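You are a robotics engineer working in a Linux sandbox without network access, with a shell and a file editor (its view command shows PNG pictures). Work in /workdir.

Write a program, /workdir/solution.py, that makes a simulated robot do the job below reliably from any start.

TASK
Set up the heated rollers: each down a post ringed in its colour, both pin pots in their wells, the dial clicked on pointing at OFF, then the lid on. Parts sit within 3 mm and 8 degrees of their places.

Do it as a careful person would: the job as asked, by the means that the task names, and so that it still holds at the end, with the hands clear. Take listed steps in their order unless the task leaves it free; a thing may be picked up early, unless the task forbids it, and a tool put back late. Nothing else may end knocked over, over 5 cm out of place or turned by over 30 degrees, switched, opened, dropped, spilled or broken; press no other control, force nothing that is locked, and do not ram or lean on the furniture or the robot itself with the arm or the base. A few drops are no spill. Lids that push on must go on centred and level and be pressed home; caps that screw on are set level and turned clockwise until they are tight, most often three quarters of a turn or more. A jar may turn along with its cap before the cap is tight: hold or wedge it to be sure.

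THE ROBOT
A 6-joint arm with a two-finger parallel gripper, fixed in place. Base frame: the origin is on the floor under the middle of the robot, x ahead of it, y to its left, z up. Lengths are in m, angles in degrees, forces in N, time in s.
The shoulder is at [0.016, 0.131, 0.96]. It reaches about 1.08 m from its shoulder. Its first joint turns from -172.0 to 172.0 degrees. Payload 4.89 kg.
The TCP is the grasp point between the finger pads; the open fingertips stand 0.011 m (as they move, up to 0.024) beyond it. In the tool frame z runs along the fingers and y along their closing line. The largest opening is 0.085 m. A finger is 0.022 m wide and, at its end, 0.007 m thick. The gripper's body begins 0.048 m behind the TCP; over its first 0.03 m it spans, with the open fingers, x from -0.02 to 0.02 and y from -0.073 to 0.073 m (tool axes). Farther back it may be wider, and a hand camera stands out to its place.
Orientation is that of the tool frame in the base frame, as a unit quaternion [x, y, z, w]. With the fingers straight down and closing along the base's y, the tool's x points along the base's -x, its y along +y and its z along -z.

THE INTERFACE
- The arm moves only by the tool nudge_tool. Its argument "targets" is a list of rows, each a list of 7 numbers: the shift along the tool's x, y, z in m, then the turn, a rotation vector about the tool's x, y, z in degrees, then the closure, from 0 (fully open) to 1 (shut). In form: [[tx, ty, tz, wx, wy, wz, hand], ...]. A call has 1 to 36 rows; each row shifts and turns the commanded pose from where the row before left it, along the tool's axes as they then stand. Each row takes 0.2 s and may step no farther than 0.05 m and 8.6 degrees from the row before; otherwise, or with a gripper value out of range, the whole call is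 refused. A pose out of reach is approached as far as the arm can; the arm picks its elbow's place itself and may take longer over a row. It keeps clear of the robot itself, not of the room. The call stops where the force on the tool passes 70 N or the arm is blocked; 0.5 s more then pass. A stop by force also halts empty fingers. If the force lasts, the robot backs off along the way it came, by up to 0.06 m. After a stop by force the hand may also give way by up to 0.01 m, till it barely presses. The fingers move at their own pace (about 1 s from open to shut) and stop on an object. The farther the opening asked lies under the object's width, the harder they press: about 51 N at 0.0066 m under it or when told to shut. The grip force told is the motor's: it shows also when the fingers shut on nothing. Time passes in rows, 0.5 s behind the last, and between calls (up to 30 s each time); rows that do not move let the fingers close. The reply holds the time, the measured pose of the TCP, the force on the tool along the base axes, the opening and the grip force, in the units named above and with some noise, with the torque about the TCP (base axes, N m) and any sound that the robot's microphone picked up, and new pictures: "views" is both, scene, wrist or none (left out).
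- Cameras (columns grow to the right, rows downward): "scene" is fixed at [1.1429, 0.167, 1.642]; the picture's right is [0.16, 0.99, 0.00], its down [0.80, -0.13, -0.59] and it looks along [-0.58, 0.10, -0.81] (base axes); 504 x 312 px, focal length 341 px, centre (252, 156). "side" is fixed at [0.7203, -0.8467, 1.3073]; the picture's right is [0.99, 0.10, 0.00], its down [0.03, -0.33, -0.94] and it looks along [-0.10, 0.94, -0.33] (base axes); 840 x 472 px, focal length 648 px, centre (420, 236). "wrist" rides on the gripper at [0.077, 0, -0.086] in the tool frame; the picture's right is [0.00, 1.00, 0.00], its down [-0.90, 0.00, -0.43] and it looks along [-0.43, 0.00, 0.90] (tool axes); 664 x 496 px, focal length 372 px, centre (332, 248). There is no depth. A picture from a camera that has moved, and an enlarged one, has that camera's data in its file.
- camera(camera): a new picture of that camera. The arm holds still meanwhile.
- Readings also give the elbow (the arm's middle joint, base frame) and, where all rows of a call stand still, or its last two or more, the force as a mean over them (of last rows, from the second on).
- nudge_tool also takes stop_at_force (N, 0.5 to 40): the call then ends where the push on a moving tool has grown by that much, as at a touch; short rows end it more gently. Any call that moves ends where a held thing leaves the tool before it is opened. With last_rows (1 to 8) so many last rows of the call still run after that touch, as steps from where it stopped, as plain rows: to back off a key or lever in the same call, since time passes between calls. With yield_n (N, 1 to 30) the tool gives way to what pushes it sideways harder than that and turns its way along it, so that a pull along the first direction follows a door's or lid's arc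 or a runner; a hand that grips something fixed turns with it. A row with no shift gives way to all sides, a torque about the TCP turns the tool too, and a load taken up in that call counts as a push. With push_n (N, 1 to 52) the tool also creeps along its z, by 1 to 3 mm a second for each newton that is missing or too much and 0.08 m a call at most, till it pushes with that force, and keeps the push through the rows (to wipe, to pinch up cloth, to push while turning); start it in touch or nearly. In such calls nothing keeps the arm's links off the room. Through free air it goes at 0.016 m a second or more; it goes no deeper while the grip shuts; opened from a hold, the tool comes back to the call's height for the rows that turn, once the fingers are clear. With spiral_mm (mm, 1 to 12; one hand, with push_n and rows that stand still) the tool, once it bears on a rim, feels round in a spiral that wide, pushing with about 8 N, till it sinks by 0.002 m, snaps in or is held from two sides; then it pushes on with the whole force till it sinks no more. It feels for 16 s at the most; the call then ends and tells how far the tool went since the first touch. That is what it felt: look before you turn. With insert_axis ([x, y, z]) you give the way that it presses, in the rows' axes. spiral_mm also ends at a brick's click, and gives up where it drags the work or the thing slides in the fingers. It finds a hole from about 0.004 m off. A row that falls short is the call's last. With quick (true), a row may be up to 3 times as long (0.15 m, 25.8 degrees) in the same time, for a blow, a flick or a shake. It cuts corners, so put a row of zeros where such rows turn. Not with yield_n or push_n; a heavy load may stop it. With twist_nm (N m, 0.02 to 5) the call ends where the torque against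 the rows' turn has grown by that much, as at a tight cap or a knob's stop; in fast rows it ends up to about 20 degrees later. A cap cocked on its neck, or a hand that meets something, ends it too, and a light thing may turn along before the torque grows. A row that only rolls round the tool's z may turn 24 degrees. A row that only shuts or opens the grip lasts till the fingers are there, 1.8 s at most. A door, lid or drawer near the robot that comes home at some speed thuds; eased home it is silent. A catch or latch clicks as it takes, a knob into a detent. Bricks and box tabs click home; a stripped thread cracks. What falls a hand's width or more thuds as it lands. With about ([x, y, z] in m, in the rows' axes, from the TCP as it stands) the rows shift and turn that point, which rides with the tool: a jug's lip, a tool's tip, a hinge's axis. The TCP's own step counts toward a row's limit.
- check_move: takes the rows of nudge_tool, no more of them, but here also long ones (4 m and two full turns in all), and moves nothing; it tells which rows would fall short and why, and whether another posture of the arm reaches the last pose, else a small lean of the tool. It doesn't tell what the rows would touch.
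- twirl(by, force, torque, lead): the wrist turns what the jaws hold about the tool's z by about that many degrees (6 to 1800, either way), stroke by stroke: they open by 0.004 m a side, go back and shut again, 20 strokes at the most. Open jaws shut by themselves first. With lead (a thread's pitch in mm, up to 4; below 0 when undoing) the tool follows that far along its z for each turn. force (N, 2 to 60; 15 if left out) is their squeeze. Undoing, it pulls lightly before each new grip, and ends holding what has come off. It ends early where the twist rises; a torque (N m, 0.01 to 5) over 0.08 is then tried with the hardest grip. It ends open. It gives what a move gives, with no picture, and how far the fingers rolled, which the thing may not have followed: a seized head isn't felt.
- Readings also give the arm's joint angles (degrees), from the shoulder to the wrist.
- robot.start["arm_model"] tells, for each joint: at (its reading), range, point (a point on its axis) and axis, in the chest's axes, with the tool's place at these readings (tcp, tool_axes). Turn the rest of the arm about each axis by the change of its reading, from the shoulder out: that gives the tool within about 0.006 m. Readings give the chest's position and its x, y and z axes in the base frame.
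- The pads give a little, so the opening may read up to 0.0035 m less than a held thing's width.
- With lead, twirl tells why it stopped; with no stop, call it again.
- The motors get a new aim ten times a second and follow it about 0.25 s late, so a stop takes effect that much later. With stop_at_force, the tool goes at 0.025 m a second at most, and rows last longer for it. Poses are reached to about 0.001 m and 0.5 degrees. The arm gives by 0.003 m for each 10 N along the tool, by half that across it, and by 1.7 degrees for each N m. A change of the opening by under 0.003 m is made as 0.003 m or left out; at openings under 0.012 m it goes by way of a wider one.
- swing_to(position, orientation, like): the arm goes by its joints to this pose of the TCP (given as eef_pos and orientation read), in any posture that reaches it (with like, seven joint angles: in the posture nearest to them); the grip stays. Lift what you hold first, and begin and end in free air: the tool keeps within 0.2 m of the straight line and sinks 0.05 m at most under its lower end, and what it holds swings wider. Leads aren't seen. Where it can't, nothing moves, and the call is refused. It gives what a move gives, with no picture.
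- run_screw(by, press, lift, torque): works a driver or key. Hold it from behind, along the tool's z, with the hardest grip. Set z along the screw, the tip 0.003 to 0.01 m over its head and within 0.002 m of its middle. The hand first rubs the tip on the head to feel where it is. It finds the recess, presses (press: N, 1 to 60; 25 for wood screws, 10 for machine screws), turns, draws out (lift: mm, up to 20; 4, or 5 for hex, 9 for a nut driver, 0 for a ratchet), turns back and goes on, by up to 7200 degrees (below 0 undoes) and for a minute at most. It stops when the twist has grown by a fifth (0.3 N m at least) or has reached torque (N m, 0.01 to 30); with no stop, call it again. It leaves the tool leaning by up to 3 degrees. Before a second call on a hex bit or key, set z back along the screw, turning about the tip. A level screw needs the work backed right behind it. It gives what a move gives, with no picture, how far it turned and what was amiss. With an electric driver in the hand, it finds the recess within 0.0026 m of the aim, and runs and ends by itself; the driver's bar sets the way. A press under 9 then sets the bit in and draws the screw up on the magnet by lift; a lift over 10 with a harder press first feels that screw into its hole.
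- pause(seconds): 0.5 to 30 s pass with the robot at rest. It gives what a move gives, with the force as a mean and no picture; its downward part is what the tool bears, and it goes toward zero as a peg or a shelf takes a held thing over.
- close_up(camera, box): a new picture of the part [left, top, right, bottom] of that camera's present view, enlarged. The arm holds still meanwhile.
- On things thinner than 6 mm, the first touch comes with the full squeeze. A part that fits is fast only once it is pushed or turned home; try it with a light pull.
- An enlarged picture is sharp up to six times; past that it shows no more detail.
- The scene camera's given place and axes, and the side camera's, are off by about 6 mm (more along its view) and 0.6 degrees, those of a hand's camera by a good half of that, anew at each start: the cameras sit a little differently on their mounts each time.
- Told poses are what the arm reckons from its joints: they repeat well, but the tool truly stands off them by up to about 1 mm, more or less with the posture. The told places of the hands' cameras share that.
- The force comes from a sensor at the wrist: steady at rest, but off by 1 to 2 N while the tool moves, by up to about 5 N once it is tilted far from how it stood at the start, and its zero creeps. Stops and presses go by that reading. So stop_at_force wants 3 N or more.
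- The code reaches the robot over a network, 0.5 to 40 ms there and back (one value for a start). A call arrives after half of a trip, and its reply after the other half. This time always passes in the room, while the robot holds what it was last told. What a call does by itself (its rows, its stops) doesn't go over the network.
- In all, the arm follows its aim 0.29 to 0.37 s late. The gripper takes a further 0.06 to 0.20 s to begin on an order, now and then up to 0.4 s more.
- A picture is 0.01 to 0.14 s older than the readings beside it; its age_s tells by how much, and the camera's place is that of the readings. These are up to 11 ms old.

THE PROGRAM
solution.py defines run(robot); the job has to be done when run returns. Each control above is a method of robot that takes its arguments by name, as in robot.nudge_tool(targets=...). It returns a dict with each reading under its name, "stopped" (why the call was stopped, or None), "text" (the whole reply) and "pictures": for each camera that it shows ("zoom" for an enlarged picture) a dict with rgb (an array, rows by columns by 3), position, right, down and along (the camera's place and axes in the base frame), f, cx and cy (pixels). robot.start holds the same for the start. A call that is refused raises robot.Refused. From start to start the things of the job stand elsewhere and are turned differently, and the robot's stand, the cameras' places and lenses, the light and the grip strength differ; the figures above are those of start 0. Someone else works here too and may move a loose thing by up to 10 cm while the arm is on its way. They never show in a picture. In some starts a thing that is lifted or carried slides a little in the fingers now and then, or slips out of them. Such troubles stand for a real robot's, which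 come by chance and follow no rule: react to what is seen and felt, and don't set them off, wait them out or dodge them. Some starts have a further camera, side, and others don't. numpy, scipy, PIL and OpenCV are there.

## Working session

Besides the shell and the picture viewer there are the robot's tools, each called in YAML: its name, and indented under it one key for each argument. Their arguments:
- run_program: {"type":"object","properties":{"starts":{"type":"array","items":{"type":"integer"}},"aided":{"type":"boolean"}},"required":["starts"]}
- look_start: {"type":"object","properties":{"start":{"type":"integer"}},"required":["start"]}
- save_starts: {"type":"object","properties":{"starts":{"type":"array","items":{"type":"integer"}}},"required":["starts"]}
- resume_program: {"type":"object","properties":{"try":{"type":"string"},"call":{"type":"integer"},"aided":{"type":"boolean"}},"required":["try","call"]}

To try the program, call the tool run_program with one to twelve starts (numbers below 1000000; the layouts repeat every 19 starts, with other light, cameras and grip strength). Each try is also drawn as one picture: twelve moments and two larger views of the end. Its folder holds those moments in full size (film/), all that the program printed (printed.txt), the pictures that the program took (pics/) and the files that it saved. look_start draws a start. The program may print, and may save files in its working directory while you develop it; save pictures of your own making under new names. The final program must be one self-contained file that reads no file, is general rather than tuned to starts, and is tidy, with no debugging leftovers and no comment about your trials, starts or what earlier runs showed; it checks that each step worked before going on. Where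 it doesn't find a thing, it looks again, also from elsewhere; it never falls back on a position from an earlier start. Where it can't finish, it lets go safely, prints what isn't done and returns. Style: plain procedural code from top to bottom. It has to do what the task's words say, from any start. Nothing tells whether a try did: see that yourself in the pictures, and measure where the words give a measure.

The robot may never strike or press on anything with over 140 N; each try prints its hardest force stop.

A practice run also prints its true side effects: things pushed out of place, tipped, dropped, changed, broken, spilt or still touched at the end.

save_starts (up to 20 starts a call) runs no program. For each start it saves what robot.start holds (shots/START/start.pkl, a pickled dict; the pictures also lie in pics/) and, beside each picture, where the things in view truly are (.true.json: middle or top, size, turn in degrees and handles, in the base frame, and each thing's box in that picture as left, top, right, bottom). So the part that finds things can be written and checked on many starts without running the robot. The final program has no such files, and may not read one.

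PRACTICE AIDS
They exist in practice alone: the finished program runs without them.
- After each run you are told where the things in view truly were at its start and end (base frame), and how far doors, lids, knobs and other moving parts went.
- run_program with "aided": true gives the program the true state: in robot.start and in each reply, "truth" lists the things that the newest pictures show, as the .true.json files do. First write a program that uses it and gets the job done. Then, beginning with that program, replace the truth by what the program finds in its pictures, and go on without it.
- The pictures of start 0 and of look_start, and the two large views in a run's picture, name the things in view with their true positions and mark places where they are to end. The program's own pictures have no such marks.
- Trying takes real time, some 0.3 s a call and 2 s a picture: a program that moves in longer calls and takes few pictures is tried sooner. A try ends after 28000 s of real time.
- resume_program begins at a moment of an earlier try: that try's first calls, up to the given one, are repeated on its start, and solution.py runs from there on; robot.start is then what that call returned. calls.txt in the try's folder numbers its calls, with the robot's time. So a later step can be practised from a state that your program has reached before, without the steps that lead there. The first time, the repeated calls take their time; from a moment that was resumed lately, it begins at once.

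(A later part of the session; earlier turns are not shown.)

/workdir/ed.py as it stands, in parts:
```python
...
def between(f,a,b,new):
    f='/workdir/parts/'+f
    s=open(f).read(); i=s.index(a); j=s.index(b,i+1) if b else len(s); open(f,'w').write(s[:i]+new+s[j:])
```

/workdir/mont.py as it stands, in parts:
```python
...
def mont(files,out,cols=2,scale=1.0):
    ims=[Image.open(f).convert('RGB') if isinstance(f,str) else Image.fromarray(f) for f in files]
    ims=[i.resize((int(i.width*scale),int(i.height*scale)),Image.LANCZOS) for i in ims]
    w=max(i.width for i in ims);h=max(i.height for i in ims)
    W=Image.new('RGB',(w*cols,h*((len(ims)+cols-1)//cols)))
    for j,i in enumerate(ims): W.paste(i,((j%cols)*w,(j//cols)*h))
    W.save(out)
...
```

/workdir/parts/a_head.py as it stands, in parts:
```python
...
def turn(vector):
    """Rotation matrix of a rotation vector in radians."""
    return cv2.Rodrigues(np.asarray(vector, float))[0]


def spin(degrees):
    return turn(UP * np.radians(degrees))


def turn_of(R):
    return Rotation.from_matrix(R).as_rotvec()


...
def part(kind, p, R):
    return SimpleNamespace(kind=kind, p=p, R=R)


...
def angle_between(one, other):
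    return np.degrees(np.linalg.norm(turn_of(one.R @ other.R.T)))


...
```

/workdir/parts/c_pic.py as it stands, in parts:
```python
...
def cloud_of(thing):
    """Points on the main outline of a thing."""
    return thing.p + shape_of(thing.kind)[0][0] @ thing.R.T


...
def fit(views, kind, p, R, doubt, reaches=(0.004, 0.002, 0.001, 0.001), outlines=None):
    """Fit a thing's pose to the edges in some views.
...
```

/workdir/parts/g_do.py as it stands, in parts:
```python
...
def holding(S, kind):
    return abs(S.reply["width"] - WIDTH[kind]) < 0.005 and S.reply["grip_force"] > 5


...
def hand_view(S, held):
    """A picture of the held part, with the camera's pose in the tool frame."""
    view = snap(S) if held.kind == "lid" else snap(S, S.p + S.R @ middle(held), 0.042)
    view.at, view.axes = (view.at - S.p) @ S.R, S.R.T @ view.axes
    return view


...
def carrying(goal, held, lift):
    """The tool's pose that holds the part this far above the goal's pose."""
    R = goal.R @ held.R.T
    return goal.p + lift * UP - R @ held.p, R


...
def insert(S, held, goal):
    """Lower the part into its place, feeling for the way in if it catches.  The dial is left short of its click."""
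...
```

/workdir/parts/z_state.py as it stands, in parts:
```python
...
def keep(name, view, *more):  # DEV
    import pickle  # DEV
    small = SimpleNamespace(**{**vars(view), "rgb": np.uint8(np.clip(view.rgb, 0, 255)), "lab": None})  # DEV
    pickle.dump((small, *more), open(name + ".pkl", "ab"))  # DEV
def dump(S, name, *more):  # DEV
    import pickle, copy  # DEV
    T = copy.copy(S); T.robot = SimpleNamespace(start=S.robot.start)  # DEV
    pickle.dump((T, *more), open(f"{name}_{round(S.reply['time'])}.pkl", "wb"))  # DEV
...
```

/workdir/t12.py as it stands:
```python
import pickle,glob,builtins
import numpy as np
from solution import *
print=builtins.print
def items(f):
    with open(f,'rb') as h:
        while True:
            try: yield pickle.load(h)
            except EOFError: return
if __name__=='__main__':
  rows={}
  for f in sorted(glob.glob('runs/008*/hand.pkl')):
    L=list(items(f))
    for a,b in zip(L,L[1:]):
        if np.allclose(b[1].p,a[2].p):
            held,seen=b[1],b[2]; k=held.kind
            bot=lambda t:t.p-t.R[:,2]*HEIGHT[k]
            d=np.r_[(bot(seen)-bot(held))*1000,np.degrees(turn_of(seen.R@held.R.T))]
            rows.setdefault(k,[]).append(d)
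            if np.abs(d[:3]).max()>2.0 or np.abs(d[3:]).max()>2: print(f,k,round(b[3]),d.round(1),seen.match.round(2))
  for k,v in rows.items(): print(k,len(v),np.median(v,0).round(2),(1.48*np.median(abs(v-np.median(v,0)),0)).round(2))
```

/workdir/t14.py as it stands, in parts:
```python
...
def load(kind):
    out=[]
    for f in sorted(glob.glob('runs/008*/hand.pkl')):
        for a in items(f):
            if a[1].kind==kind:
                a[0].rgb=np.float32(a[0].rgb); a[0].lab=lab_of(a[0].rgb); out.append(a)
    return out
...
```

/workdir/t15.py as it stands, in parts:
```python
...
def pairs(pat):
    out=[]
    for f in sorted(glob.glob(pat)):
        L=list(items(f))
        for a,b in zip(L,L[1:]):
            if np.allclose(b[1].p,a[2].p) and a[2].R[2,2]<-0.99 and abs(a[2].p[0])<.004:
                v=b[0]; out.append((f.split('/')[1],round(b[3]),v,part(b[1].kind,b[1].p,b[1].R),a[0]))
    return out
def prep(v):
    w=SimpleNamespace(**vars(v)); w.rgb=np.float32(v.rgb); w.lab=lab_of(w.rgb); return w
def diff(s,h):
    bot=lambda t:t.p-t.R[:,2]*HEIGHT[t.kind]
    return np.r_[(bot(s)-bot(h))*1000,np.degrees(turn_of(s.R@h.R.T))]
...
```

```bash
cd /workdir && cat parts/g_do.py parts/z_state.py build.sh ed.py
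```

```text
# ---------------------------------------------------------------- keeping track of the parts

def free_places(S, kind):
    return [place for place in PLACES[kind] if (kind, place) not in S.filled]


def loose(S, kind):
    return [thing for thing in S.things if thing.kind == kind]


def forget(S, thing):
    S.things = [old for old in S.things if old is not thing]


def outside_case(S, point):
    """How far a point lies outside the case, seen from above; below zero within it."""
    return (abs(in_case(S, point)[:2] - [0.03, 0]) - [0.15, 0.09]).max()


def foot_of(thing):
    """The point under a part's middle that is level with its lowest point."""
    lowest = thing.p[2] - HEIGHT["lid"] if thing.kind == "lid" else cloud_of(thing)[:, 2].min()
    return np.r_[middle(thing)[:2], lowest]


def remember(S, seen):
    """Put things just seen into the list of loose parts, in place of what was known of those spots."""
    for thing in seen:
        over_case = outside_case(S, middle(thing)) < (0.075 if thing.kind == "lid" else 0.0)
        sunk = over_case and foot_of(thing)[2] < S.deck[2] + PANEL_Z - 0.012
        placed = any(np.linalg.norm(middle(thing) - middle(seated(S, *place))) < 0.02 for place in S.filled)
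        if free_places(S, thing.kind) and not sunk and not placed:
            S.things = [old for old in S.things if np.linalg.norm(middle(old) - middle(thing)) > 0.02
                        and not old.kind == thing.kind == "lid"] + [thing]


def search(S):
    """Look round the case, ever farther out and from other sides, till all parts are accounted for."""
    stations = [(0.30, 0.02, 90), (-0.28, 0.02, 90), (0.36, 0.14, 90), (-0.42, 0.06, 90), (0.5, 0.0, 45), (-0.2, 0.0, 0),
                (0.0, 0.16, 90), (-0.25, 0.2, 90), (0.2, 0.0, 180), (0.2, 0.25, 135), (-0.55, 0.0, 135), (0.0, -0.1, 45),
                (0.0, 0.15, 270), (-0.3, 0.35, 45), (0.05, 0.38, 90), (0.45, 0.35, 135)]
    for x, y, yaw in stations:
        if all(len(loose(S, kind)) >= len(free_places(S, kind)) for kind in PLACES):
            return
        floor = on_case(S, x, y, BOARD_Z)
        if look_at(S, floor, 0.36, S.yaw + yaw):
            remember(S, spot(S, snap(S), floor, 0.28))
            print("  search", x, y, [t.kind + "~" * int(slant(t.R) > 25) for t in S.things])  # DEV


def sits(S, goal):
    """Measure a part in its place, from where the hand is or else from other sides; None if it is not there."""
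    kind = goal.kind
    for yaw in (None, 90, 0, 200):
        if yaw is None or look_at(S, goal.p, 0.28 if kind == "lid" else 0.2, S.yaw + yaw):
            view = snap(S, goal.p, 0.15 if kind == "lid" else 0.04)
            turned = mark_yaw(view, kind, goal.p, goal.R) if kind == "dial" else 0.0
            seen = fit([view], kind, goal.p, goal.R @ spin(turned or 0.0), [0.001, 0.001, 0.004, 0, 0, 0.1 * (kind != "pot")])
            print("  sits", kind, yaw, seen.match.round(2), ((seen.p - goal.p) * 1000).round(1), np.degrees(turn_of(seen.R @ goal.R.T)).round(1))  # DEV
            if seen.match.min() > 0.5 and seen.match.max() > 0.65 and np.linalg.norm(seen.p - goal.p) < 0.004:
                return seen
    return None


def review(S):
    """Look over the case: which places are truly filled, and what lies loose on it."""
    deck = on_case(S, 0.03, 0)
    for yaw in (90, 0):
        if look_at(S, deck, 0.32, S.yaw + yaw):
            view = snap(S)
            seen = spot(S, view, deck, 0.18)
            for kind in ROLLERS + ("pot",):
                for place in PLACES[kind]:
                    goal = seated(S, kind, place)
                    shown = any(thing.kind == kind and np.linalg.norm(thing.p - goal.p) < 0.01 for thing in seen)
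                    if shown != ((kind, place) in S.filled):
                        print("  review doubts", kind, place, shown)  # DEV
                        S.filled = [old for old in S.filled if old != (kind, place)] + [(kind, place)] * (sits(S, goal) is not None)
            remember(S, spot(S, view, deck + 0.05 * UP, 0.18) + seen)
            print("  review", len(S.filled), [(t.kind, in_case(S, middle(t)).round(3), round(slant(t.R))) for t in S.things])  # DEV


def take_stock(S):
    """Forget where the loose parts were and look for them all afresh."""
    S.things = []
    move(S, (np.r_[S.p[:2], max(S.p[2], S.safe_z)], S.R))
    set_jaws(S, OPEN)
    review(S)
    search(S)


def cap_side(views, pot):
    """Above zero if the bluish cap of a lying pot is at the end taken for its top."""
    total = 0.0
    for view in views:
        axis, sight = pot.R[:, 2], view.at - pot.p
        side = unit(sight - axis * (axis @ sight)) * WIDTH["pot"] / 2
        band = np.linspace(0.002, 0.008, 12)[:, None]
        cap, foot = (sample(view.rgb, project(view, pot.p + side - axis * depth)) for depth in (band, HEIGHT["pot"] - band))
        total += np.nan_to_num(np.median(tint_of(cap)[:, 1] - tint_of(foot)[:, 1]))
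    return total


def inspect(S, thing):
    """Look at a known part from close by and measure it afresh; None if it is not there."""
    kind, centre = thing.kind, middle(thing)
    floor = foot_of(thing) if outside_case(S, centre) < 0.075 else np.r_[centre[:2], S.deck[2] + BOARD_Z]
    forget(S, thing)
    for side in (0, 45):
        if look_at(S, centre, 0.32 if kind == "lid" else 0.24, S.yaw + 90 + side):
            remember(S, spot(S, snap(S), floor, 0.15))
        near = [new for new in loose(S, kind) if np.linalg.norm(middle(new) - centre) < 0.03]
        if near:
            break
    else:
        print("  not there")  # DEV
        return None
    thing = near[0]
    views = [snap(S, middle(thing), 0.15 if kind == "lid" else 0.055)]
    if slant(thing.R) > 25:
        views += [snap(S, middle(thing), 0.065) for side in (-70, 70) if look_at(S, middle(thing), 0.26, S.yaw + 90 + side, -10)]
        new = fit(views, kind, thing.p, thing.R, [0.01, 0.01, 0.015, 0.4, 0.4, 0.4], (0.012, 0.008, 0.005, 0.003, 0.002, 0.001), [0])
        if kind == "pot" and cap_side(views, new) < 0:
            new.p, new.R = 2 * middle(new) - new.p, new.R * [1, -1, -1]
    else:
        new = fit(views, kind, thing.p, thing.R, [0.003, 0.003, 0.005, 0, 0, 0.1 * (kind != "pot")])
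    print("  inspect", kind, new.match.round(2), middle(new).round(4), slant(new.R).round(1), heading(new.R[:, 0]).round(1))  # DEV
    thing.p, thing.R, thing.views = new.p, new.R, views
    if new.match[0] < 0.55:
        forget(S, thing)
        return None
    return thing


# ---------------------------------------------------------------- handling

def holding(S, kind):
    return abs(S.reply["width"] - WIDTH[kind]) < 0.005 and S.reply["grip_force"] > 5


def let_go(S, kind):
    """Open just enough to clear the part and draw back along the fingers."""
    set_jaws(S, WIDTH[kind] + 0.008)
    nudge(S, [np.zeros(6)])
    move(S, (S.p - 0.045 * S.R[:, 2], S.R), step=0.015, settle=0)


def hand_view(S, held):
    """A picture of the held part, with the camera's pose in the tool frame."""
    view = snap(S) if held.kind == "lid" else snap(S, S.p + S.R @ middle(held), 0.042)
    view.at, view.axes = (view.at - S.p) @ S.R, S.R.T @ view.axes
    return view


def grasp(S, thing, p, R, outlines=None):
    """Feel the way in to this pose and grip.  Gives the part's pose in the tool frame, or None."""
    kind = thing.kind
    move(S, (p, R), step=0.004, stop_at_force=6)
    if np.linalg.norm(S.p - p) < 0.003:
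        set_jaws(S, WIDTH[kind] - 0.007)
        nudge(S, [np.zeros(6)] * 2)
        print("  grip", S.reply["width"], S.reply["grip_force"], S.reply["force"])  # DEV
    if holding(S, kind):
        held = part(kind, (thing.p - S.p) @ S.R, S.R.T @ thing.R)
        doubt = [0.002, 0.002, 0, 0.005, 0.005, 0.1 * (kind != "pot")] if outlines is None else [0.002] * 3 + [0.05] * 3
        view = hand_view(S, held)
        seen = fit([view], kind, held.p, held.R, doubt, outlines=outlines)
        keep("hand", view, held, seen, S.reply["time"], S.reply["width"])  # DEV
        print("  hand", seen.match.round(2), (seen.p * 1000).round(1), np.degrees(turn_of(seen.R @ held.R.T)).round(1), S.reply["width"])  # DEV
        seen.outlines = outlines
        if seen.match[0] > 0.35:
            return seen
    print("  grasp failed", (S.p - p).round(4), S.reply["stopped"], S.reply["width"])  # DEV
    let_go(S, kind)
    return None


def follow_slide(S, held):
    """Look at the held part and, if it has slid, put its pose right.  Tells whether it is still there."""
    kind = held.kind
    if not holding(S, kind):
        return False
    view, doubt = hand_view(S, held), [0.004, 0.002, 0.004, 0.05, 0.12, 0.0]
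    seen = max((fit([view], kind, held.p + S.R.T @ UP * -sunk, held.R, doubt, (0.006, 0.004, 0.002, 0.001), None if kind == "lid" else [0])
                for sunk in (0.0, 0.008)), key=lambda seen: seen.match.sum())
    if held.outlines is None and kind not in ("pot", "lid"):
        turned = wrap(mark_yaw(view, kind, seen.p, seen.R) or 0.0, 360 if kind == "dial" else 180)
        seen = fit([view], kind, seen.p, seen.R @ spin(turned), [0.002] * 3 + [0.05, 0.05, 0.15], (0.003, 0.002, 0.001, 0.001))
    shift = np.linalg.norm(cloud_of(seen) - cloud_of(held), axis=1).max()
    angle = angle_between(seen, held)
    keep("hand", view, part(kind, held.p, held.R), seen, S.reply["time"], S.reply["width"])  # DEV
    print("  hand", seen.match.round(2), (seen.p * 1000).round(1), np.degrees(turn_of(seen.R @ held.R.T)).round(1), round(shift * 1000, 1), "SLID" * int(shift > 0.002 or angle > 2))  # DEV
    if seen.match.min() > 0.35 and (shift > 0.002 or angle > 2):
        held.p, held.R = seen.p, seen.R
    return True


def carrying(goal, held, lift):
    """The tool's pose that holds the part this far above the goal's pose."""
    R = goal.R @ held.R.T
    return goal.p + lift * UP - R @ held.p, R


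def gap_to(S, goal, held):
    """How far the held part is above the goal's pose."""
    return (S.p + S.R @ held.p - goal.p)[2]


def carry(S, held, goal):
    """Lift the part clear of all that stands on the way and bring it over the goal.  Tells whether it got there."""
    lift = carrying_height(S, held.kind, S.p, goal.p) - (goal.p[2] - HEIGHT[held.kind])
    p, R = carrying(goal, held, lift)
    S.count = getattr(S, "count", 0) + 1; S.drop = 2 if S.count in DROPS else 0  # DEV
    stopped = move(S, (S.p + 0.02 * UP, S.R), step=0.01, settle=0) or move(S, (np.r_[S.p[:2], p[2]], S.R), (p, R), step=0.03)
    print("  STOPPED", S.reply["stopped"], S.p.round(3), S.reply.get("heard")) if stopped else None  # DEV
    return not stopped and holding(S, held.kind)


def lower(S, held, goal, start, end):
    """Line the part up over the goal and lower it by touch between these heights.  Tells whether it is still held."""
    if not follow_slide(S, held):
        return False
    if not (move(S, carrying(goal, held, start + 0.004), step=0.012) or move(S, carrying(goal, held, start))):
        move(S, carrying(goal, held, end), step=0.003, stop_at_force=8)
    print("  down", round(gap_to(S, goal, held) * 1000, 1), bool(S.reply["stopped"]), S.reply["force"], S.reply.get("heard"))  # DEV
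    return holding(S, held.kind)


def insert(S, held, goal):
    """Lower the part into its place, feeling for the way in if it catches.  The dial is left short of its click."""
    kind = held.kind
    start = HEIGHT["pink"] + 0.016 if kind == "lid" else ENTRY_Z[kind] - SEAT_Z[kind] + 0.006
    end, enough = (0.003, 0.005) if kind == "dial" else (-0.004, 0.003)
    goal = part(kind, goal.p + OFFSET(kind), goal.R)  # DEV
    for _ in range(3):
        if lower(S, held, goal, start, end) and gap_to(S, goal, held) > enough:
            push(S, 10, spiral_mm=3)
            print("  after spiral", ((S.p + S.R @ held.p - goal.p) * 1000).round(1), S.reply["force"])  # DEV
        if not holding(S, kind) or gap_to(S, goal, held) < enough:
            return holding(S, kind)
        move(S, (S.p + (start + 0.012 - gap_to(S, goal, held)) * UP, S.R), step=0.008)
    return False


def set_down(S, held, goal):
    """Stand the held part on the board, at the goal that it hangs over."""
    if lower(S, held, goal, 0.012, -0.012):
        let_go(S, held.kind)
        S.things.append(goal)
        return True
    return False


def stand_up(S, thing):
    """Take a lying or far part with a slanted grip and stand it within easy reach.  False if it was dropped."""
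    kind, plan = thing.kind, plan_standing_up(S, thing)
    if plan is None:
        print("  no plan"); dump(S, "noplan", thing)  # DEV
        return True
    p, R, taken, goal = plan
    print("  stand up", R[:, 2].round(2), R[:, 0].round(2), in_case(S, goal.p).round(3))  # DEV
    set_jaws(S, WIDTH[kind] + 0.014)
    if travel(S, p - 0.055 * R[:, 2], R):
        return True
    still = fit([snap(S, middle(thing), 0.055)], kind, thing.p, thing.R, [0.001] * 3 + [0.02] * 3, (0.002, 0.001), [0])
    print("  still", still.match.round(2))  # DEV
    held = grasp(S, taken, p, R, [0]) if still.match[0] > 0.4 else None
    if held is None:
        return True
    forget(S, thing)
    if not move(S, (S.p + 0.03 * UP, S.R), step=0.01, settle=0):
        travel(S, *carrying(goal, held, 0.03), step=0.03)
    return set_down(S, held, goal)


def pick(S, thing, grip):
    """Take an upright part from above.  Gives its pose in the tool frame, or None."""
    kind = thing.kind
    p, R = grip_pose(thing, grip)
    set_jaws(S, WIDTH[kind] + 0.014)
    if travel(S, p + (GRIP_DEPTH[kind] + 0.025) * UP, R):
        return None
    view = snap(S) if kind == "lid" else snap(S, middle(thing), 0.045)
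    new = fit([view] + thing.views, kind, thing.p, thing.R, [0.003, 0.003, 0.006, 0, 0, 0.1 * (kind != "pot")])
    still = fit([view], kind, new.p, new.R, [0.0005, 0.0005, 0, 0, 0, 0], (0.001,))
    print("  above", new.match.round(2), still.match.round(2), middle(new).round(4), heading(new.R[:, 0]).round(1))  # DEV
    if still.match[0] < 0.45:
        return None
    thing.p, thing.R = new.p, new.R
    p, R = grip_pose(thing, grip)
    move(S, (p + (GRIP_DEPTH[kind] + 0.006) * UP, R), step=0.015, settle=0)
    return grasp(S, thing, p, R)


def press_dial(S, goal, R):
    """Press the dial on with the tips of the shut fingers, harder and harder till it clicks."""
    move(S, (S.p + 0.02 * UP, S.R))
    set_jaws(S, 0.0)
    if not travel(S, goal.p + (TIP + 0.014) * UP, R):
        move(S, (goal.p + (TIP - 0.003) * UP, R), step=0.002, stop_at_force=5)
        print("  touch dial", ((S.p - goal.p - TIP * UP) * 1000).round(1), S.clicked)  # DEV
        for force in (20, 35, 52):
            if not S.clicked:
                push(S, force)
    print("  pressed", ((S.p - goal.p - TIP * UP) * 1000).round(1), S.clicked)  # DEV
    move(S, (S.p + 0.03 * UP, S.R), step=0.01)
    set_jaws(S, WIDTH["dial"] + 0.008)


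def put_in(S, thing, place, grip, yaw):
    """Bring an upright part into its place and check it there.  False if track of it was lost."""
    kind, held = thing.kind, pick(S, thing, grip)
    if held is None:
        return True
    forget(S, thing)
    if kind != "lid" and outside_case(S, thing.p) > 0.03:
        S.spots.append(foot_of(thing))
    S.clicked = False
    arrived = carry(S, held, seated(S, kind, place, yaw)) and follow_case(S)
    goal = seated(S, kind, place, yaw)
    if not (arrived and insert(S, held, goal)):
        if holding(S, kind):
            print("  PUT BACK")  # DEV
            carry(S, held, thing)
            set_down(S, held, thing)
            find_case(S) and calibrate(S)
        return False
    if kind == "lid":
        push(S, 20)
    let_go(S, kind)
    R, seen = S.R, sits(S, goal)
    if kind == "dial" and seen and angle_between(seen, goal) < 4:
        press_dial(S, goal, R)
        seen = sits(S, goal)
    if seen is None:
        return False
    if kind == "dial" and not (S.clicked and angle_between(seen, goal) < 6):
        S.things.append(seen)
    else:
        S.filled.append((kind, place))
    return True


def set_up(S, kinds):
    """Bring all parts of these kinds into their places.  Tells whether that worked."""
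    tried, searches = [], 0
    for _ in range(8 + 2 * sum(len(PLACES[kind]) for kind in kinds)):
        if not any(free_places(S, kind) for kind in kinds):
            return True
        wanted = [thing for kind in kinds if free_places(S, kind) for thing in loose(S, kind)]
        if not wanted:
            if searches == 3:
                break
            searches += 1
            search(S) if searches == 1 else take_stock(S)
            continue
        thing = min(wanted, key=lambda thing: (sum(np.linalg.norm(thing.p - p) < 0.03 for p in tried), slant(thing.R) > 25,
                                               posture(S, *grip_pose(thing, 45 - heading(thing.R[:, 0]))) is None,
                                               np.linalg.norm(thing.p - S.base)))
        print(thing.kind, middle(thing).round(3), round(S.reply["time"]))  # DEV
        thing = inspect(S, thing)
        if thing is None:
            continue
        searches, place = 0, free_places(S, thing.kind)[0]
        plan = plan_pick(S, thing, place) if slant(thing.R) < 25 else None
        in_order = put_in(S, thing, place, *plan) if plan else thing.kind == "lid" or stand_up(S, thing)
        if any(old is thing for old in S.things):
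            tried.append(thing.p)
        if not in_order:
            print("  TAKE STOCK")  # DEV
            take_stock(S)
    return not any(free_places(S, kind) for kind in kinds)


DEBUG = False  # DEV
def print(*a):  # DEV
    open('log.txt', 'a').write(' '.join(str(v) for v in a) + '\n')  # DEV
def keep(name, view, *more):  # DEV
    import pickle  # DEV
    small = SimpleNamespace(**{**vars(view), "rgb": np.uint8(np.clip(view.rgb, 0, 255)), "lab": None})  # DEV
    pickle.dump((small, *more), open(name + ".pkl", "ab"))  # DEV
def dump(S, name, *more):  # DEV
    import pickle, copy  # DEV
    T = copy.copy(S); T.robot = SimpleNamespace(start=S.robot.start)  # DEV
    pickle.dump((T, *more), open(f"{name}_{round(S.reply['time'])}.pkl", "wb"))  # DEV
OFFSET = lambda kind: 0.0  # DEV
DROPS = (2, 7, 13, 16)  # DEV
def new_state(robot):
    S = SimpleNamespace(robot=robot, closure=0.0, clicked=False, mount=np.zeros(6), white=np.ones(3), things=[], filled=[], spots=[])
    note(S, robot.start)
    S.base = chain(S, robot.start["joint angles"])[0][0]
    S.lens = S.R.T @ as_view(S, robot.start["pictures"]["wrist"]).axes
    S.safe_z = S.p[2]
    return S


def run(robot):
    S = new_state(robot)
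    if not (find_case(S) and calibrate(S)):
        return
    search(S)
    for kinds in (ROLLERS, ("pot",), ("dial",), ("lid",)):
        if kinds == ("lid",):
            review(S)
        if not set_up(S, kinds):
            print("not done", kinds)
            break
    move(S, (S.p + 0.1 * UP, S.R))
cat parts/a_head.py parts/b_arm.py parts/c_pic.py parts/d_case.py parts/e_find.py parts/f_plan.py parts/g_do.py parts/z_state.py > solution.py
if [ "$1" = final ]; then grep -v '# DEV$' solution.py > /tmp/s.py; mv /tmp/s.py solution.py; fi
python3 -c "import ast;ast.parse(open('solution.py').read())"
def sub(f,old,new):
    f='/workdir/parts/'+f
    s=open(f).read(); assert s.count(old)==1,(f,old,s.count(old)); open(f,'w').write(s.replace(old,new))
def between(f,a,b,new):
    f='/workdir/parts/'+f
    s=open(f).read(); i=s.index(a); j=s.index(b,i+1) if b else len(s); open(f,'w').write(s[:i]+new+s[j:])
```

View /workdir/start0/pics/000_side.png

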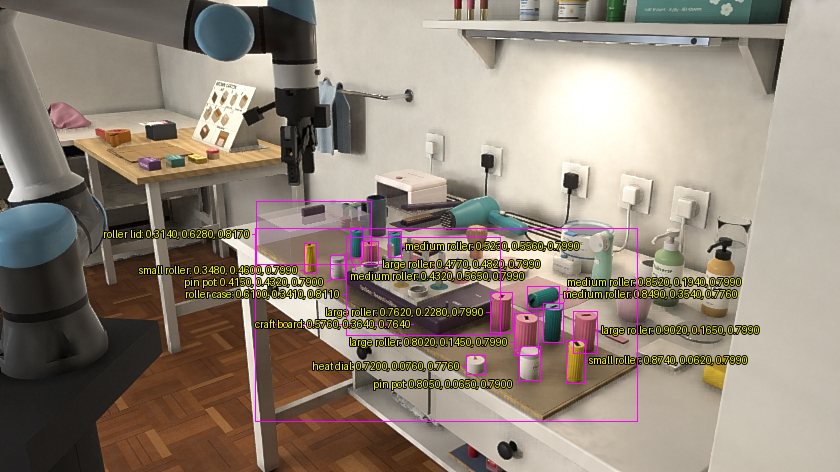

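```bash
cd /workdir; ls runs; ls runs/011* | head -30; cat t11.py t13.py t17.py t15.py
```

```text
002_start0
003_start0
004_start12
004_start14
004_start15
004_start17
004_start2
004_start3
004_start6
004_start7
005_start0
006_start0
007_start1
007_start2
007_start3
007_start4
007_start5
007_start6
008_start10
008_start11
008_start12
008_start13
008_start14
008_start15
008_start16
008_start17
008_start18
008_start7
008_start8
008_start9
009_start9
010_start13
010_start17
011_start1
011_start11
011_start2
011_start3
011_start5
011_start6
runs/011_start1:
calls.txt
film
film.png
hand.pkl
log.txt
noplan_574.pkl
noplan_588.pkl
noplan_601.pkl
noplan_614.pkl
noplan_627.pkl
noplan_641.pkl
noplan_654.pkl
noplan_667.pkl
noplan_680.pkl
noplan_694.pkl
noplan_707.pkl
noplan_720.pkl
noplan_733.pkl
noplan_747.pkl
noplan_760.pkl
noplan_773.pkl
pics
printed.txt
solution.py

runs/011_start11:
calls.txt
film
film.png
import pickle,sys,glob
import numpy as np
import solution as m
from solution import *
import builtins
print=builtins.print
for f in sorted(glob.glob('runs/007_start*/noplan*.pkl')):
    S,thing=pickle.load(open(f,'rb'))
    print(f, thing.kind, middle(thing).round(3))
    for t in S.things: print('   ',t.kind, middle(t).round(3), round(slant(t.R)), t is thing, t.match.round(2))
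    kind=thing.kind
    place=[p for p in PLACES[kind] if (kind,p) not in S.filled][0]
    cols=obstacles(S,thing)
    print(' here',[round(1000*clearance(S,*grip_pose(thing,g),WIDTH[kind]+0.014,cols)) for g in range(0,360,15)])
    print(' there',[round(1000*clearance(S,*grip_pose(seated(S,kind,place),g),WIDTH[kind]+0.008,cols)) for g in range(0,360,15)])
from t12 import *
from mont import mont
def draw(view,thing,outs=None):
    im=np.ascontiguousarray(view.rgb.astype(np.uint8)).copy()
    for cloud,_,side in shape_of(thing.kind):
        px=project(view,thing.p+cloud@thing.R.T)
        cv2.polylines(im,[np.int32((cv2.convexHull(np.float32(px))-0.5)*16)],True,(0,255,0),1,cv2.LINE_AA,4)
    return im
if __name__=='__main__':
  ims=[]
  L=list(items('runs/008_start14/hand.pkl'))
  for k in ('dial','pot'):
    ims+=[draw(a[0],a[2]) for a in L if a[1].kind==k][:2]
  print([i.shape for i in ims])
  mont(ims,'v/a.png',2,0.9)
from t15 import *
import time
P=pickle.load(open('/tmp/pairs.pkl','rb'))
P=[p for i,p in enumerate(P) if i not in (96,103,120,152,183)]
def est(view,held,doubt,reaches,turns,sinks):
    kind=held.kind
    T=turns if kind not in('pot','lid') else (0,)
    fits=[fit([view],kind,held.p+[0,0,s],held.R@spin(t),doubt[:5]+[doubt[5]*(kind!='pot')],reaches) for s in sinks for t in T]
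    return max(fits,key=lambda f:f.match.sum()-0.002*angle_between(f,held)-15*np.linalg.norm(f.p-held.p))
rng=np.random.default_rng(0)
for doubt,reaches in [([.002,.001,.003,.02,.05,.1],(.004,.002,.001,.001)),([.001,.001,.003,.01,.02,.1],(.003,.002,.001,.001))]:
  for pert in (0,1):
    D=[];t0=time.time()
    for n,t,v,h,_ in P[::1 if pert==0 else 2]:
        h0=h
        if pert:
            Q=turn([0,np.radians(rng.uniform(-5,5)),0]); c=np.array([0,0,.012])
            h0=part(h.kind,c+Q@(h.p-c)+[rng.uniform(-.002,.002),0,-rng.uniform(0,.009)],Q@h.R@spin(rng.uniform(-22,22)*(h.kind not in('pot','lid'))))
        s=est(prep(v),h0,doubt,reaches,(0,-14,14),(0,.006))
        d=diff(s,h); D.append(d)
        if np.hypot(*d[:2])>2.2 or abs(d[2])>2.5 or abs(d[3:]).max()>2.5: print('  ',n,t,h.kind,d.round(1),s.match.round(2))
    D=np.array(D); print(doubt,pert,np.median(D,0).round(2),(1.48*np.median(abs(D-np.median(D,0)),0)).round(2),round((time.time()-t0)/len(D),2))
from t12 import *
import solution as m
def pairs(pat):
    out=[]
    for f in sorted(glob.glob(pat)):
        L=list(items(f))
        for a,b in zip(L,L[1:]):
            if np.allclose(b[1].p,a[2].p) and a[2].R[2,2]<-0.99 and abs(a[2].p[0])<.004:
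                v=b[0]; out.append((f.split('/')[1],round(b[3]),v,part(b[1].kind,b[1].p,b[1].R),a[0]))
    return out
def prep(v):
    w=SimpleNamespace(**vars(v)); w.rgb=np.float32(v.rgb); w.lab=lab_of(w.rgb); return w
def diff(s,h):
    bot=lambda t:t.p-t.R[:,2]*HEIGHT[t.kind]
    return np.r_[(bot(s)-bot(h))*1000,np.degrees(turn_of(s.R@h.R.T))]
if __name__=='__main__':
    P=pairs('runs/0[01][018]*/hand.pkl'); print(len(P))
    pickle.dump(P,open('/tmp/pairs.pkl','wb'))
    D=[]
    for n,t,v,h,_ in P:
        s=fit([prep(v)],h.kind,h.p,h.R,[0.002, 0.002, 0.002, 0.05, 0.05, 0.1 * (h.kind != "pot")])
        d=diff(s,h); D.append(d)
        if abs(d[:3]).max()>1.8 or abs(d[3:]).max()>2 or s.match.min()<.5: print(len(D)-1,n,t,h.kind,d.round(1),s.match.round(2))
    D=np.array(D); print(np.median(D,0).round(2),(1.48*np.median(abs(D-np.median(D,0)),0)).round(2))
```

```bash
cd /workdir && cat t12.py | head -20; cat > t18.py <<'EOF'
from t15 import *
import time, builtins
from multiprocessing import Pool
print=builtins.print
P=pickle.load(open('/tmp/pairs.pkl','rb'))
def est(view,held):
    kind=held.kind
    doubt=[.002,.001,.003,.02,.05,.1*(kind!='pot')]
    first=fit([view],kind,held.p,held.R,doubt)
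    still=fit([view],kind,held.p,held.R,[.0005,.0005,.0005,0,0,0],(.001,))
    return first,still
def job(a):
    i,pert=a
    n,t,v,h,_=P[i]; rng=np.random.default_rng(i)
    h0=h
    if pert:
        Q=turn([0,np.radians(rng.uniform(-6,6)),0]); c=np.array([0,0,.012])
        h0=part(h.kind,c+Q@(h.p-c)+[rng.uniform(-.003,.003),0,-rng.uniform(0,.009)],Q@h.R@spin(rng.uniform(-22,22)*(h.kind not in('pot','lid'))))
    s,still=est(prep(v),h0)
    return i,n,t,h.kind,diff(s,h),s.match,still.match,diff(s,h0)
if __name__=='__main__':
    with Pool(8) as pool:
        for pert in (0,1):
            R=pool.map(job,[(i,pert) for i in range(len(P))])
            pickle.dump(R,open(f'/tmp/r{pert}.pkl','wb'))
            D=np.array([r[4] for r in R]); print(pert,len(R),np.median(D,0).round(2),(1.48*np.median(abs(D-np.median(D,0)),0)).round(2))
            bad=[r for r in R if np.hypot(*r[4][:2])>2 or abs(r[4][2])>2.5 or abs(r[4][3:]).max()>2.5]
            good=[r for r in R if not any(r is b for b in bad)]
            print(' bad',len(bad),'good minmatch pct',np.percentile([r[5].min() for r in good],[1,5,20,50]).round(2),'bad',np.percentile([r[5].min() for r in bad],[50,80,95,100]).round(2))
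            if pert==0:
                for r in bad: print('  ',r[:4],r[4].round(1),r[5].round(2),r[6].round(2))
EOF
nproc; time python3 t18.py
```

```text
import pickle,glob,builtins
import numpy as np
from solution import *
print=builtins.print
def items(f):
    with open(f,'rb') as h:
        while True:
            try: yield pickle.load(h)
            except EOFError: return
if __name__=='__main__':
  rows={}
  for f in sorted(glob.glob('runs/008*/hand.pkl')):
    L=list(items(f))
    for a,b in zip(L,L[1:]):
        if np.allclose(b[1].p,a[2].p):
            held,seen=b[1],b[2]; k=held.kind
            bot=lambda t:t.p-t.R[:,2]*HEIGHT[k]
            d=np.r_[(bot(seen)-bot(held))*1000,np.degrees(turn_of(seen.R@held.R.T))]
            rows.setdefault(k,[]).append(d)
            if np.abs(d[:3]).max()>2.0 or np.abs(d[3:]).max()>2: print(f,k,round(b[3]),d.round(1),seen.match.round(2))
2
0 218 [-0.29  0.07  0.51 -0.01  0.2  -0.  ] [0.43 0.41 0.47 0.11 0.14 0.29]
 bad 6 good minmatch pct [0.59 0.61 0.67 0.73] bad [0.7  0.77 0.81 0.83]
   (96, '008_start7', 116, 'teal') [-1.2  0.   1.2  0.   0.2 -4.1] [0.72 0.97] [0.61 0.88]
   (103, '008_start7', 370, 'pink') [-1.   0.5  4.8 -0.1  0.1  2.6] [0.83 1.  ] [0.3 0. ]
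   (120, '008_start9', 421, 'dial') [ 0.9  0.1 -2.  -0.4  0.3 16. ] [0.58 1.  ] [0.61 0.3 ]
   (152, '011_start1', 109, 'yellow') [-1.5 -0.5 -0.1  0.5 -1.7 -5.7] [0.89 0.61] [0.69 0.39]
   (163, '011_start11', 170, 'pink') [-2.6 -0.2  2.1  0.  -0.9 -0.1] [0.83 0.77] [0.64 0.91]
   (183, '011_start3', 150, 'yellow') [  1.   -0.3  -0.1   0.7   1.4 -11. ] [0.67 0.88] [0.75 0.48]
1 218 [ 0.1   0.03 -0.9  -0.02  0.26 -0.  ] [1.33 0.48 3.02 0.33 1.4  4.86]
 bad 144 good minmatch pct [0.48 0.56 0.64 0.72] bad [0.31 0.61 0.72 0.8 ]
real	0m3.621s
user	0m5.937s
sys	0m1.010s
```

```bash
cd /workdir && cat > t18.py <<'EOF'
from t15 import *
import time, builtins, sys
from multiprocessing import Pool
print=builtins.print
P=pickle.load(open('/tmp/pairs.pkl','rb'))
P=[p for i,p in enumerate(P) if i not in (96,103,120,152,183)]
def est(view,held,mode):
    kind=held.kind
    doubt=[.002,.001,.003,.02,.05,.1*(kind!='pot')]
    def chase(p,R,n):
        s=part(kind,p,R)
        for k in range(n): s=fit([view],kind,s.p,s.R,doubt,(.004,.002,.001,.001) if k<2 else (.002,.001,.001))
        return s
    still=fit([view],kind,held.p,held.R,[.0005,.0005,.0005,0,0,0],(.001,))
    first=chase(held.p,held.R,1)
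    shift=np.linalg.norm(cloud_of(first) - cloud_of(held), axis=1).max()
    if mode==0: return chase(held.p,held.R,4),0
    if shift<.003 and angle_between(first,held)<2 and first.match.min()>.55 and still.match.min()>.45: return part(kind,held.p,held.R) if 0 else first,0
    T=(0,-12,12) if kind not in('pot','lid') else (0,)
    F=[chase(held.p+[0,0,z],held.R@spin(t),3) for z in (0,.006) for t in T]
    return max(F,key=lambda f:f.match.sum()),1
def job(a):
    i,pert,mode=a
    n,t,v,h,_=P[i]; rng=np.random.default_rng(i)
    h0=h
    if pert:
        Q=turn([0,np.radians(rng.uniform(-6,6)),0]); c=np.array([0,0,.012])
        h0=part(h.kind,c+Q@(h.p-c)+[rng.uniform(-.003,.003),0,-rng.uniform(0,.009)],Q@h.R@spin(rng.uniform(-22,22)*(h.kind not in('pot','lid'))))
    s,multi=est(prep(v),h0,mode)
    return i,n,t,h.kind,diff(s,h),s.match,multi
if __name__=='__main__':
    with Pool(2) as pool:
      for mode in (0,1):
        for pert in (0,1):
            R=pool.map(job,[(i,pert,mode) for i in range(len(P))])
            D=np.array([r[4] for r in R]); print(mode,pert,len(R),np.median(D,0).round(2),(1.48*np.median(abs(D-np.median(D,0)),0)).round(2),'multi',sum(r[6] for r in R))
            bad=[r for r in R if np.hypot(*r[4][:2])>2 or abs(r[4][2])>3 or abs(r[4][3:]).max()>3]
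            print(' bad',len(bad))
            if mode==1:
                for r in bad[:25]: print('  ',r[:4],r[4].round(1),r[5].round(2),r[6])
EOF
time python3 t18.py
```

```text
0 0 213 [-0.34  0.08  0.73 -0.03  0.3  -0.01] [0.44 0.4  0.56 0.14 0.2  0.31] multi 0
 bad 2
0 1 213 [-0.07  0.03  0.27 -0.03  0.36 -0.02] [0.93 0.52 1.26 0.21 0.38 0.62] multi 0
 bad 76
1 0 213 [-0.29  0.08  0.51 -0.02  0.2  -0.01] [0.42 0.41 0.47 0.12 0.14 0.28] multi 11
 bad 3
   (70, '008_start16', 504, 'lid') [-1.8  2.7  4.2 -2.3  0.   0. ] [0.78 0.62] 1
   (148, '011_start1', 93, 'yellow') [-0.  -1.1  0.1 -0.1  0.  -3. ] [0.75 0.97] 1
   (159, '011_start11', 170, 'pink') [-2.7 -0.1  2.3 -0.  -0.8 -0.1] [0.86 0.8 ] 1
1 1 213 [-0.3   0.08  0.73 -0.01  0.31 -0.  ] [0.53 0.41 0.64 0.14 0.23 0.44] multi 210
 bad 23
   (28, '008_start13', 460, 'lid') [ 5.1  1.2 -2.4 -0.5  2.9  1.7] [0.53 0.43] 1
   (43, '008_start15', 60, 'yellow') [-2.9  0.1  8.   0.5  2.8 -0. ] [0.7  0.92] 1
   (51, '008_start15', 301, 'teal') [-1.1 -0.5  1.5  0.8  0.6  6.1] [0.77 0.86] 1
   (68, '008_start16', 428, 'pot') [ 2.5  0.5 -5.7  0.4  0.4 -0. ] [0.64] 0
   (78, '008_start17', 269, 'teal') [-0.3 -0.4  0.6 -0.1  0.2 -4.6] [0.75 0.86] 1
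   (80, '008_start18', 60, 'yellow') [-3.2  0.3  7.8  0.5  3.2  0.5] [0.7  0.94] 1
   (91, '008_start18', 425, 'pot') [ 0.7  0.2 -2.3  0.1 -3.1 -0. ] [0.75] 1
   (93, '008_start18', 493, 'lid') [ 9.   0.8  1.4 -0.3  6.1  0. ] [0.73 0.19] 1
   (106, '008_start9', 60, 'yellow') [-3.7 -0.1  8.   0.5  3.3  1. ] [0.62 0.95] 1
   (116, '008_start9', 364, 'pot') [ 0.4 -0.2 -1.8  0.9 -3.2 -0. ] [0.8] 1
   (118, '008_start9', 457, 'lid') [ 7.1 -0.9  3.6  0.5  4.5  0.2] [0.64 0.18] 1
   (125, '010_start13', 349, 'yellow') [-0.2  0.2  1.2 -0.1  0.5  3.7] [0.72 0.88] 1
   (134, '010_start17', 185, 'pink') [-2.2  0.8  2.3 -0.4 -0.5 -0.1] [0.72 1.  ] 1
   (143, '010_start17', 541, 'pot') [ 0.3  0.6 -1.8  0.8 -3.1 -0. ] [0.88] 1
   (147, '010_start17', 755, 'lid') [ 6.5  0.6 -2.4  0.2  3.7  0.8] [0.66 0.3 ] 1
   (148, '011_start1', 93, 'yellow') [ 0.  -1.1 -0.  -0.2 -0.1 -3.9] [0.78 0.95] 1
   (159, '011_start11', 170, 'pink') [-2.7 -0.1  2.3 -0.  -0.8 -0.1] [0.86 0.8 ] 1
   (166, '011_start11', 455, 'teal') [-1.   0.8  0.5  0.5  0.3  6.8] [0.77 0.84] 1
   (167, '011_start11', 487, 'pink') [-0.4  0.1 -0.6  0.5 -0.2  5.6] [0.72 0.86] 1
   (176, '011_start2', 501, 'yellow') [  5.8   0.1 -10.1   0.4   7.9  -8.1] [0.7  0.47] 1
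   (178, '011_start3', 135, 'yellow') [-0.6  0.8  1.2 -0.3  0.3 -3.6] [0.72 0.95] 1
   (188, '011_start3', 940, 'pot') [ 1.2  0.5 -3.1  0.4 -4.2 -0. ] [0.7] 1
   (191, '011_start3', 1461, 'lid') [ 4.3  0.5 -0.1  0.5  3.   0.3] [0.73 0.2 ] 1
real	0m23.490s
user	0m43.935s
sys	0m2.135s
```

```bash
cd /workdir && cat > /tmp/e.py <<'EOF'
import sys; sys.path.insert(0,'/workdir')
from ed import *
between('g_do.py','def follow_slide','def carrying(','''def has_slid(seen, held):
    return np.linalg.norm(cloud_of(seen) - cloud_of(held), axis=1).max() > 0.003 or angle_between(seen, held) > 2


def follow_slide(S, held):
    """Look at the held part and, if it has slid, put its pose right.  Tells whether it is still there."""
    kind = held.kind
    if not holding(S, kind):
        return False
    marked = held.outlines is None and kind != "pot"
    view, doubt = hand_view(S, held), [0.002, 0.001, 0.003, 0.02, 0.05, 0.1 * marked]
    seen = fit([view], kind, held.p, held.R, doubt, outlines=held.outlines)
    print("  hand", seen.match.round(2), ((seen.p - held.p) * 1000).round(1), np.degrees(turn_of(seen.R @ held.R.T)).round(1))  # DEV
    if has_slid(seen, held) or seen.match.min() < 0.5:
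        guesses = [part(kind, held.p + [0, 0, sunk], held.R @ spin(yaw))
                   for sunk in (0.0, 0.006) for yaw in ((0, -12, 12) if marked and kind != "lid" else (0,))]
        for _ in range(3):
            guesses = [fit([view], kind, guess.p, guess.R, doubt, outlines=held.outlines) for guess in guesses]
        seen = max(guesses, key=lambda guess: guess.match.sum())
        print("  hand again", seen.match.round(2), ((seen.p - held.p) * 1000).round(1), np.degrees(turn_of(seen.R @ held.R.T)).round(1), "SLID" * int(has_slid(seen, held)))  # DEV
    keep("hand", view, part(kind, held.p, held.R), seen, S.reply["time"], S.reply["width"])  # DEV
    if has_slid(seen, held) and seen.match.min() > 0.45:
        held.p, held.R = seen.p, seen.R
    return True


''')
EOF
python3 /tmp/e.py; ls runs/011_start{1,2,5,11}/film | head -60; for s in 1 2 5 11; do echo == $s; grep -n -i -E "DROP|STOPPED|stock|no plan|not there|review [0-9]" runs/011_start$s/log.txt | cut -c1-220 | awk '!s[$2$3$4]++' | head -14; done
```

```text
runs/011_start1/film:
00_0s.png
01_31s.png
02_72s.png
03_107s.png
04_135s.png
05_176s.png
06_250s.png
07_313s.png
08_393s.png
09_494s.png
10_680s.png
11_775s.png

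runs/011_start11/film:
00_0s.png
01_42s.png
02_68s.png
03_104s.png
04_136s.png
05_198s.png
06_249s.png
07_352s.png
08_436s.png
09_610s.png
10_714s.png
11_793s.png

runs/011_start2/film:
00_0s.png
01_28s.png
02_71s.png
03_93s.png
04_118s.png
05_178s.png
06_231s.png
07_319s.png
08_398s.png
09_493s.png
10_692s.png
11_733s.png

runs/011_start5/film:
00_0s.png
01_41s.png
02_83s.png
03_107s.png
04_155s.png
05_224s.png
06_316s.png
07_438s.png
08_611s.png
09_715s.png
10_845s.png
11_989s.png
== 1
15:  push 10 {'spiral_mm': 3} [0.4961 0.5249 0.913 ] [0.3, -0.4, 0.8] None stopped in row 12: it sank and bears again, or is held from two sides; the commanded pose is now the measured one
26:  INDUCED DROP 26 27 [-0.268 -0.083  0.121]
27:  STOPPED None [0.305 0.669 0.931] thud
29:  TAKE STOCK
30:  review 0 []
81:  INDUCED DROP 3 17 [0.23  0.09  0.137]
82:  STOPPED None [0.779 0.441 0.946] None
84:  review 4 []
140:  no plan
== 2
22:  INDUCED DROP 2 15 [ 0.209 -0.015  0.122]
23:  STOPPED None [0.549 0.238 0.932] None
24:  TAKE STOCK
25:  review 1 []
83:  INDUCED DROP 9 13 [-0.053  0.006  0.135]
84:  STOPPED None [0.378 0.438 0.945] None
91:  review 5 [('pot', array([-0.007, -0.121,  0.024]), 70)]
176:  review 9 [('teal', array([-0.002,  0.017,  0.032]), 0), ('pot', array([-0.008, -0.121,  0.025]), 67)]
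181:  review 9 [('pot', array([-0.008, -0.121,  0.025]), 67), ('teal', array([-0.002,  0.017,  0.03 ]), 0)]
188:  no plan
== 5
16:  push 10 {'spiral_mm': 3} [0.3917 0.3446 0.8691] [-1.0, -0.4, 1.0] None stopped in row 12: it sank and bears again, or is held from two sides; the commanded pose is now the measured one
24:  INDUCED DROP 5 8 [-0.077  0.052  0.121]
25:  STOPPED None [0.429 0.454 0.931] None
26:  TAKE STOCK
27:  review 1 []
65:  STOPPED stopped in row 6: the held thing left the tool; the commanded pose is now the measured one [0.391 0.526 0.945] thud
67:  review 4 []
80:  INDUCED DROP 6 17 [-0.126  0.06   0.136]
81:  STOPPED None [0.4   0.494 0.946] thud
132:  grasp failed [-0.0085  0.0087  0.0149] stopped in row 12: the force on the tool changed by as much as was asked; the commanded pose now lies on the row's line, as far along as the tool got 0.0506
142:  review 8 []
180:  INDUCED DROP 3 11 [ 0.209 -0.003  0.135]
181:  STOPPED None [0.592 0.213 0.945] thud
215:  grasp failed [-0.0079  0.0084  0.0142] stopped in row 12: the force on the tool changed by as much as was asked; the commanded pose now lies on the row's line, as far along as the tool got 0.0506
== 11
15:  push 10 {'spiral_mm': 3} [0.5689 0.3795 0.8682] [-0.2, 0.0, 1.3] None stopped in row 12: it sank and bears again, or is held from two sides; the commanded pose is now the measured one
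23:  INDUCED DROP 3 8 [-0.123  0.025  0.122]
24:  STOPPED None [0.553 0.503 0.931] thud
25:  TAKE STOCK
28:  review 1 []
79:  STOPPED None [0.82  0.204 0.945] None
83:  review 5 []
147:  STOPPED None [0.454 0.472 0.932] thud
149:  review 10 []
182:  not there
187:  no plan
211:  review 11 []
```

```bash
cd /workdir && cat mont.py; python3 - <<'EOF'
from mont import mont
from PIL import Image
import numpy as np, glob
ims=[]
for s in (1,2,5,11):
    f=sorted(glob.glob(f'runs/011_start{s}/film/*.png'))[-1]
    ims.append(np.array(Image.open(f).convert('RGB'))); print(ims[-1].shape)
mont(ims,'v/a.png',2,1.0)
EOF
for s in 1 2 5 11; do ls runs/011_start$s/pics | tail -3; done
```

```text
import sys
from PIL import Image
def mont(files,out,cols=2,scale=1.0):
    ims=[Image.open(f).convert('RGB') if isinstance(f,str) else Image.fromarray(f) for f in files]
    ims=[i.resize((int(i.width*scale),int(i.height*scale)),Image.LANCZOS) for i in ims]
    w=max(i.width for i in ims);h=max(i.height for i in ims)
    W=Image.new('RGB',(w*cols,h*((len(ims)+cols-1)//cols)))
    for j,i in enumerate(ims): W.paste(i,((j%cols)*w,(j//cols)*h))
    W.save(out)
if __name__=='__main__':
    mont(sys.argv[4:],sys.argv[1],int(sys.argv[2]),float(sys.argv[3]))
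(400, 640, 3)
(400, 640, 3)
(400, 640, 3)
(400, 640, 3)
491_zoom.png
493_zoom.json
493_zoom.png
499_wrist.png
500_zoom.json
500_zoom.png
637_zoom.png
640_zoom.json
640_zoom.png
518_wrist.png
520_wrist.json
520_wrist.png
```

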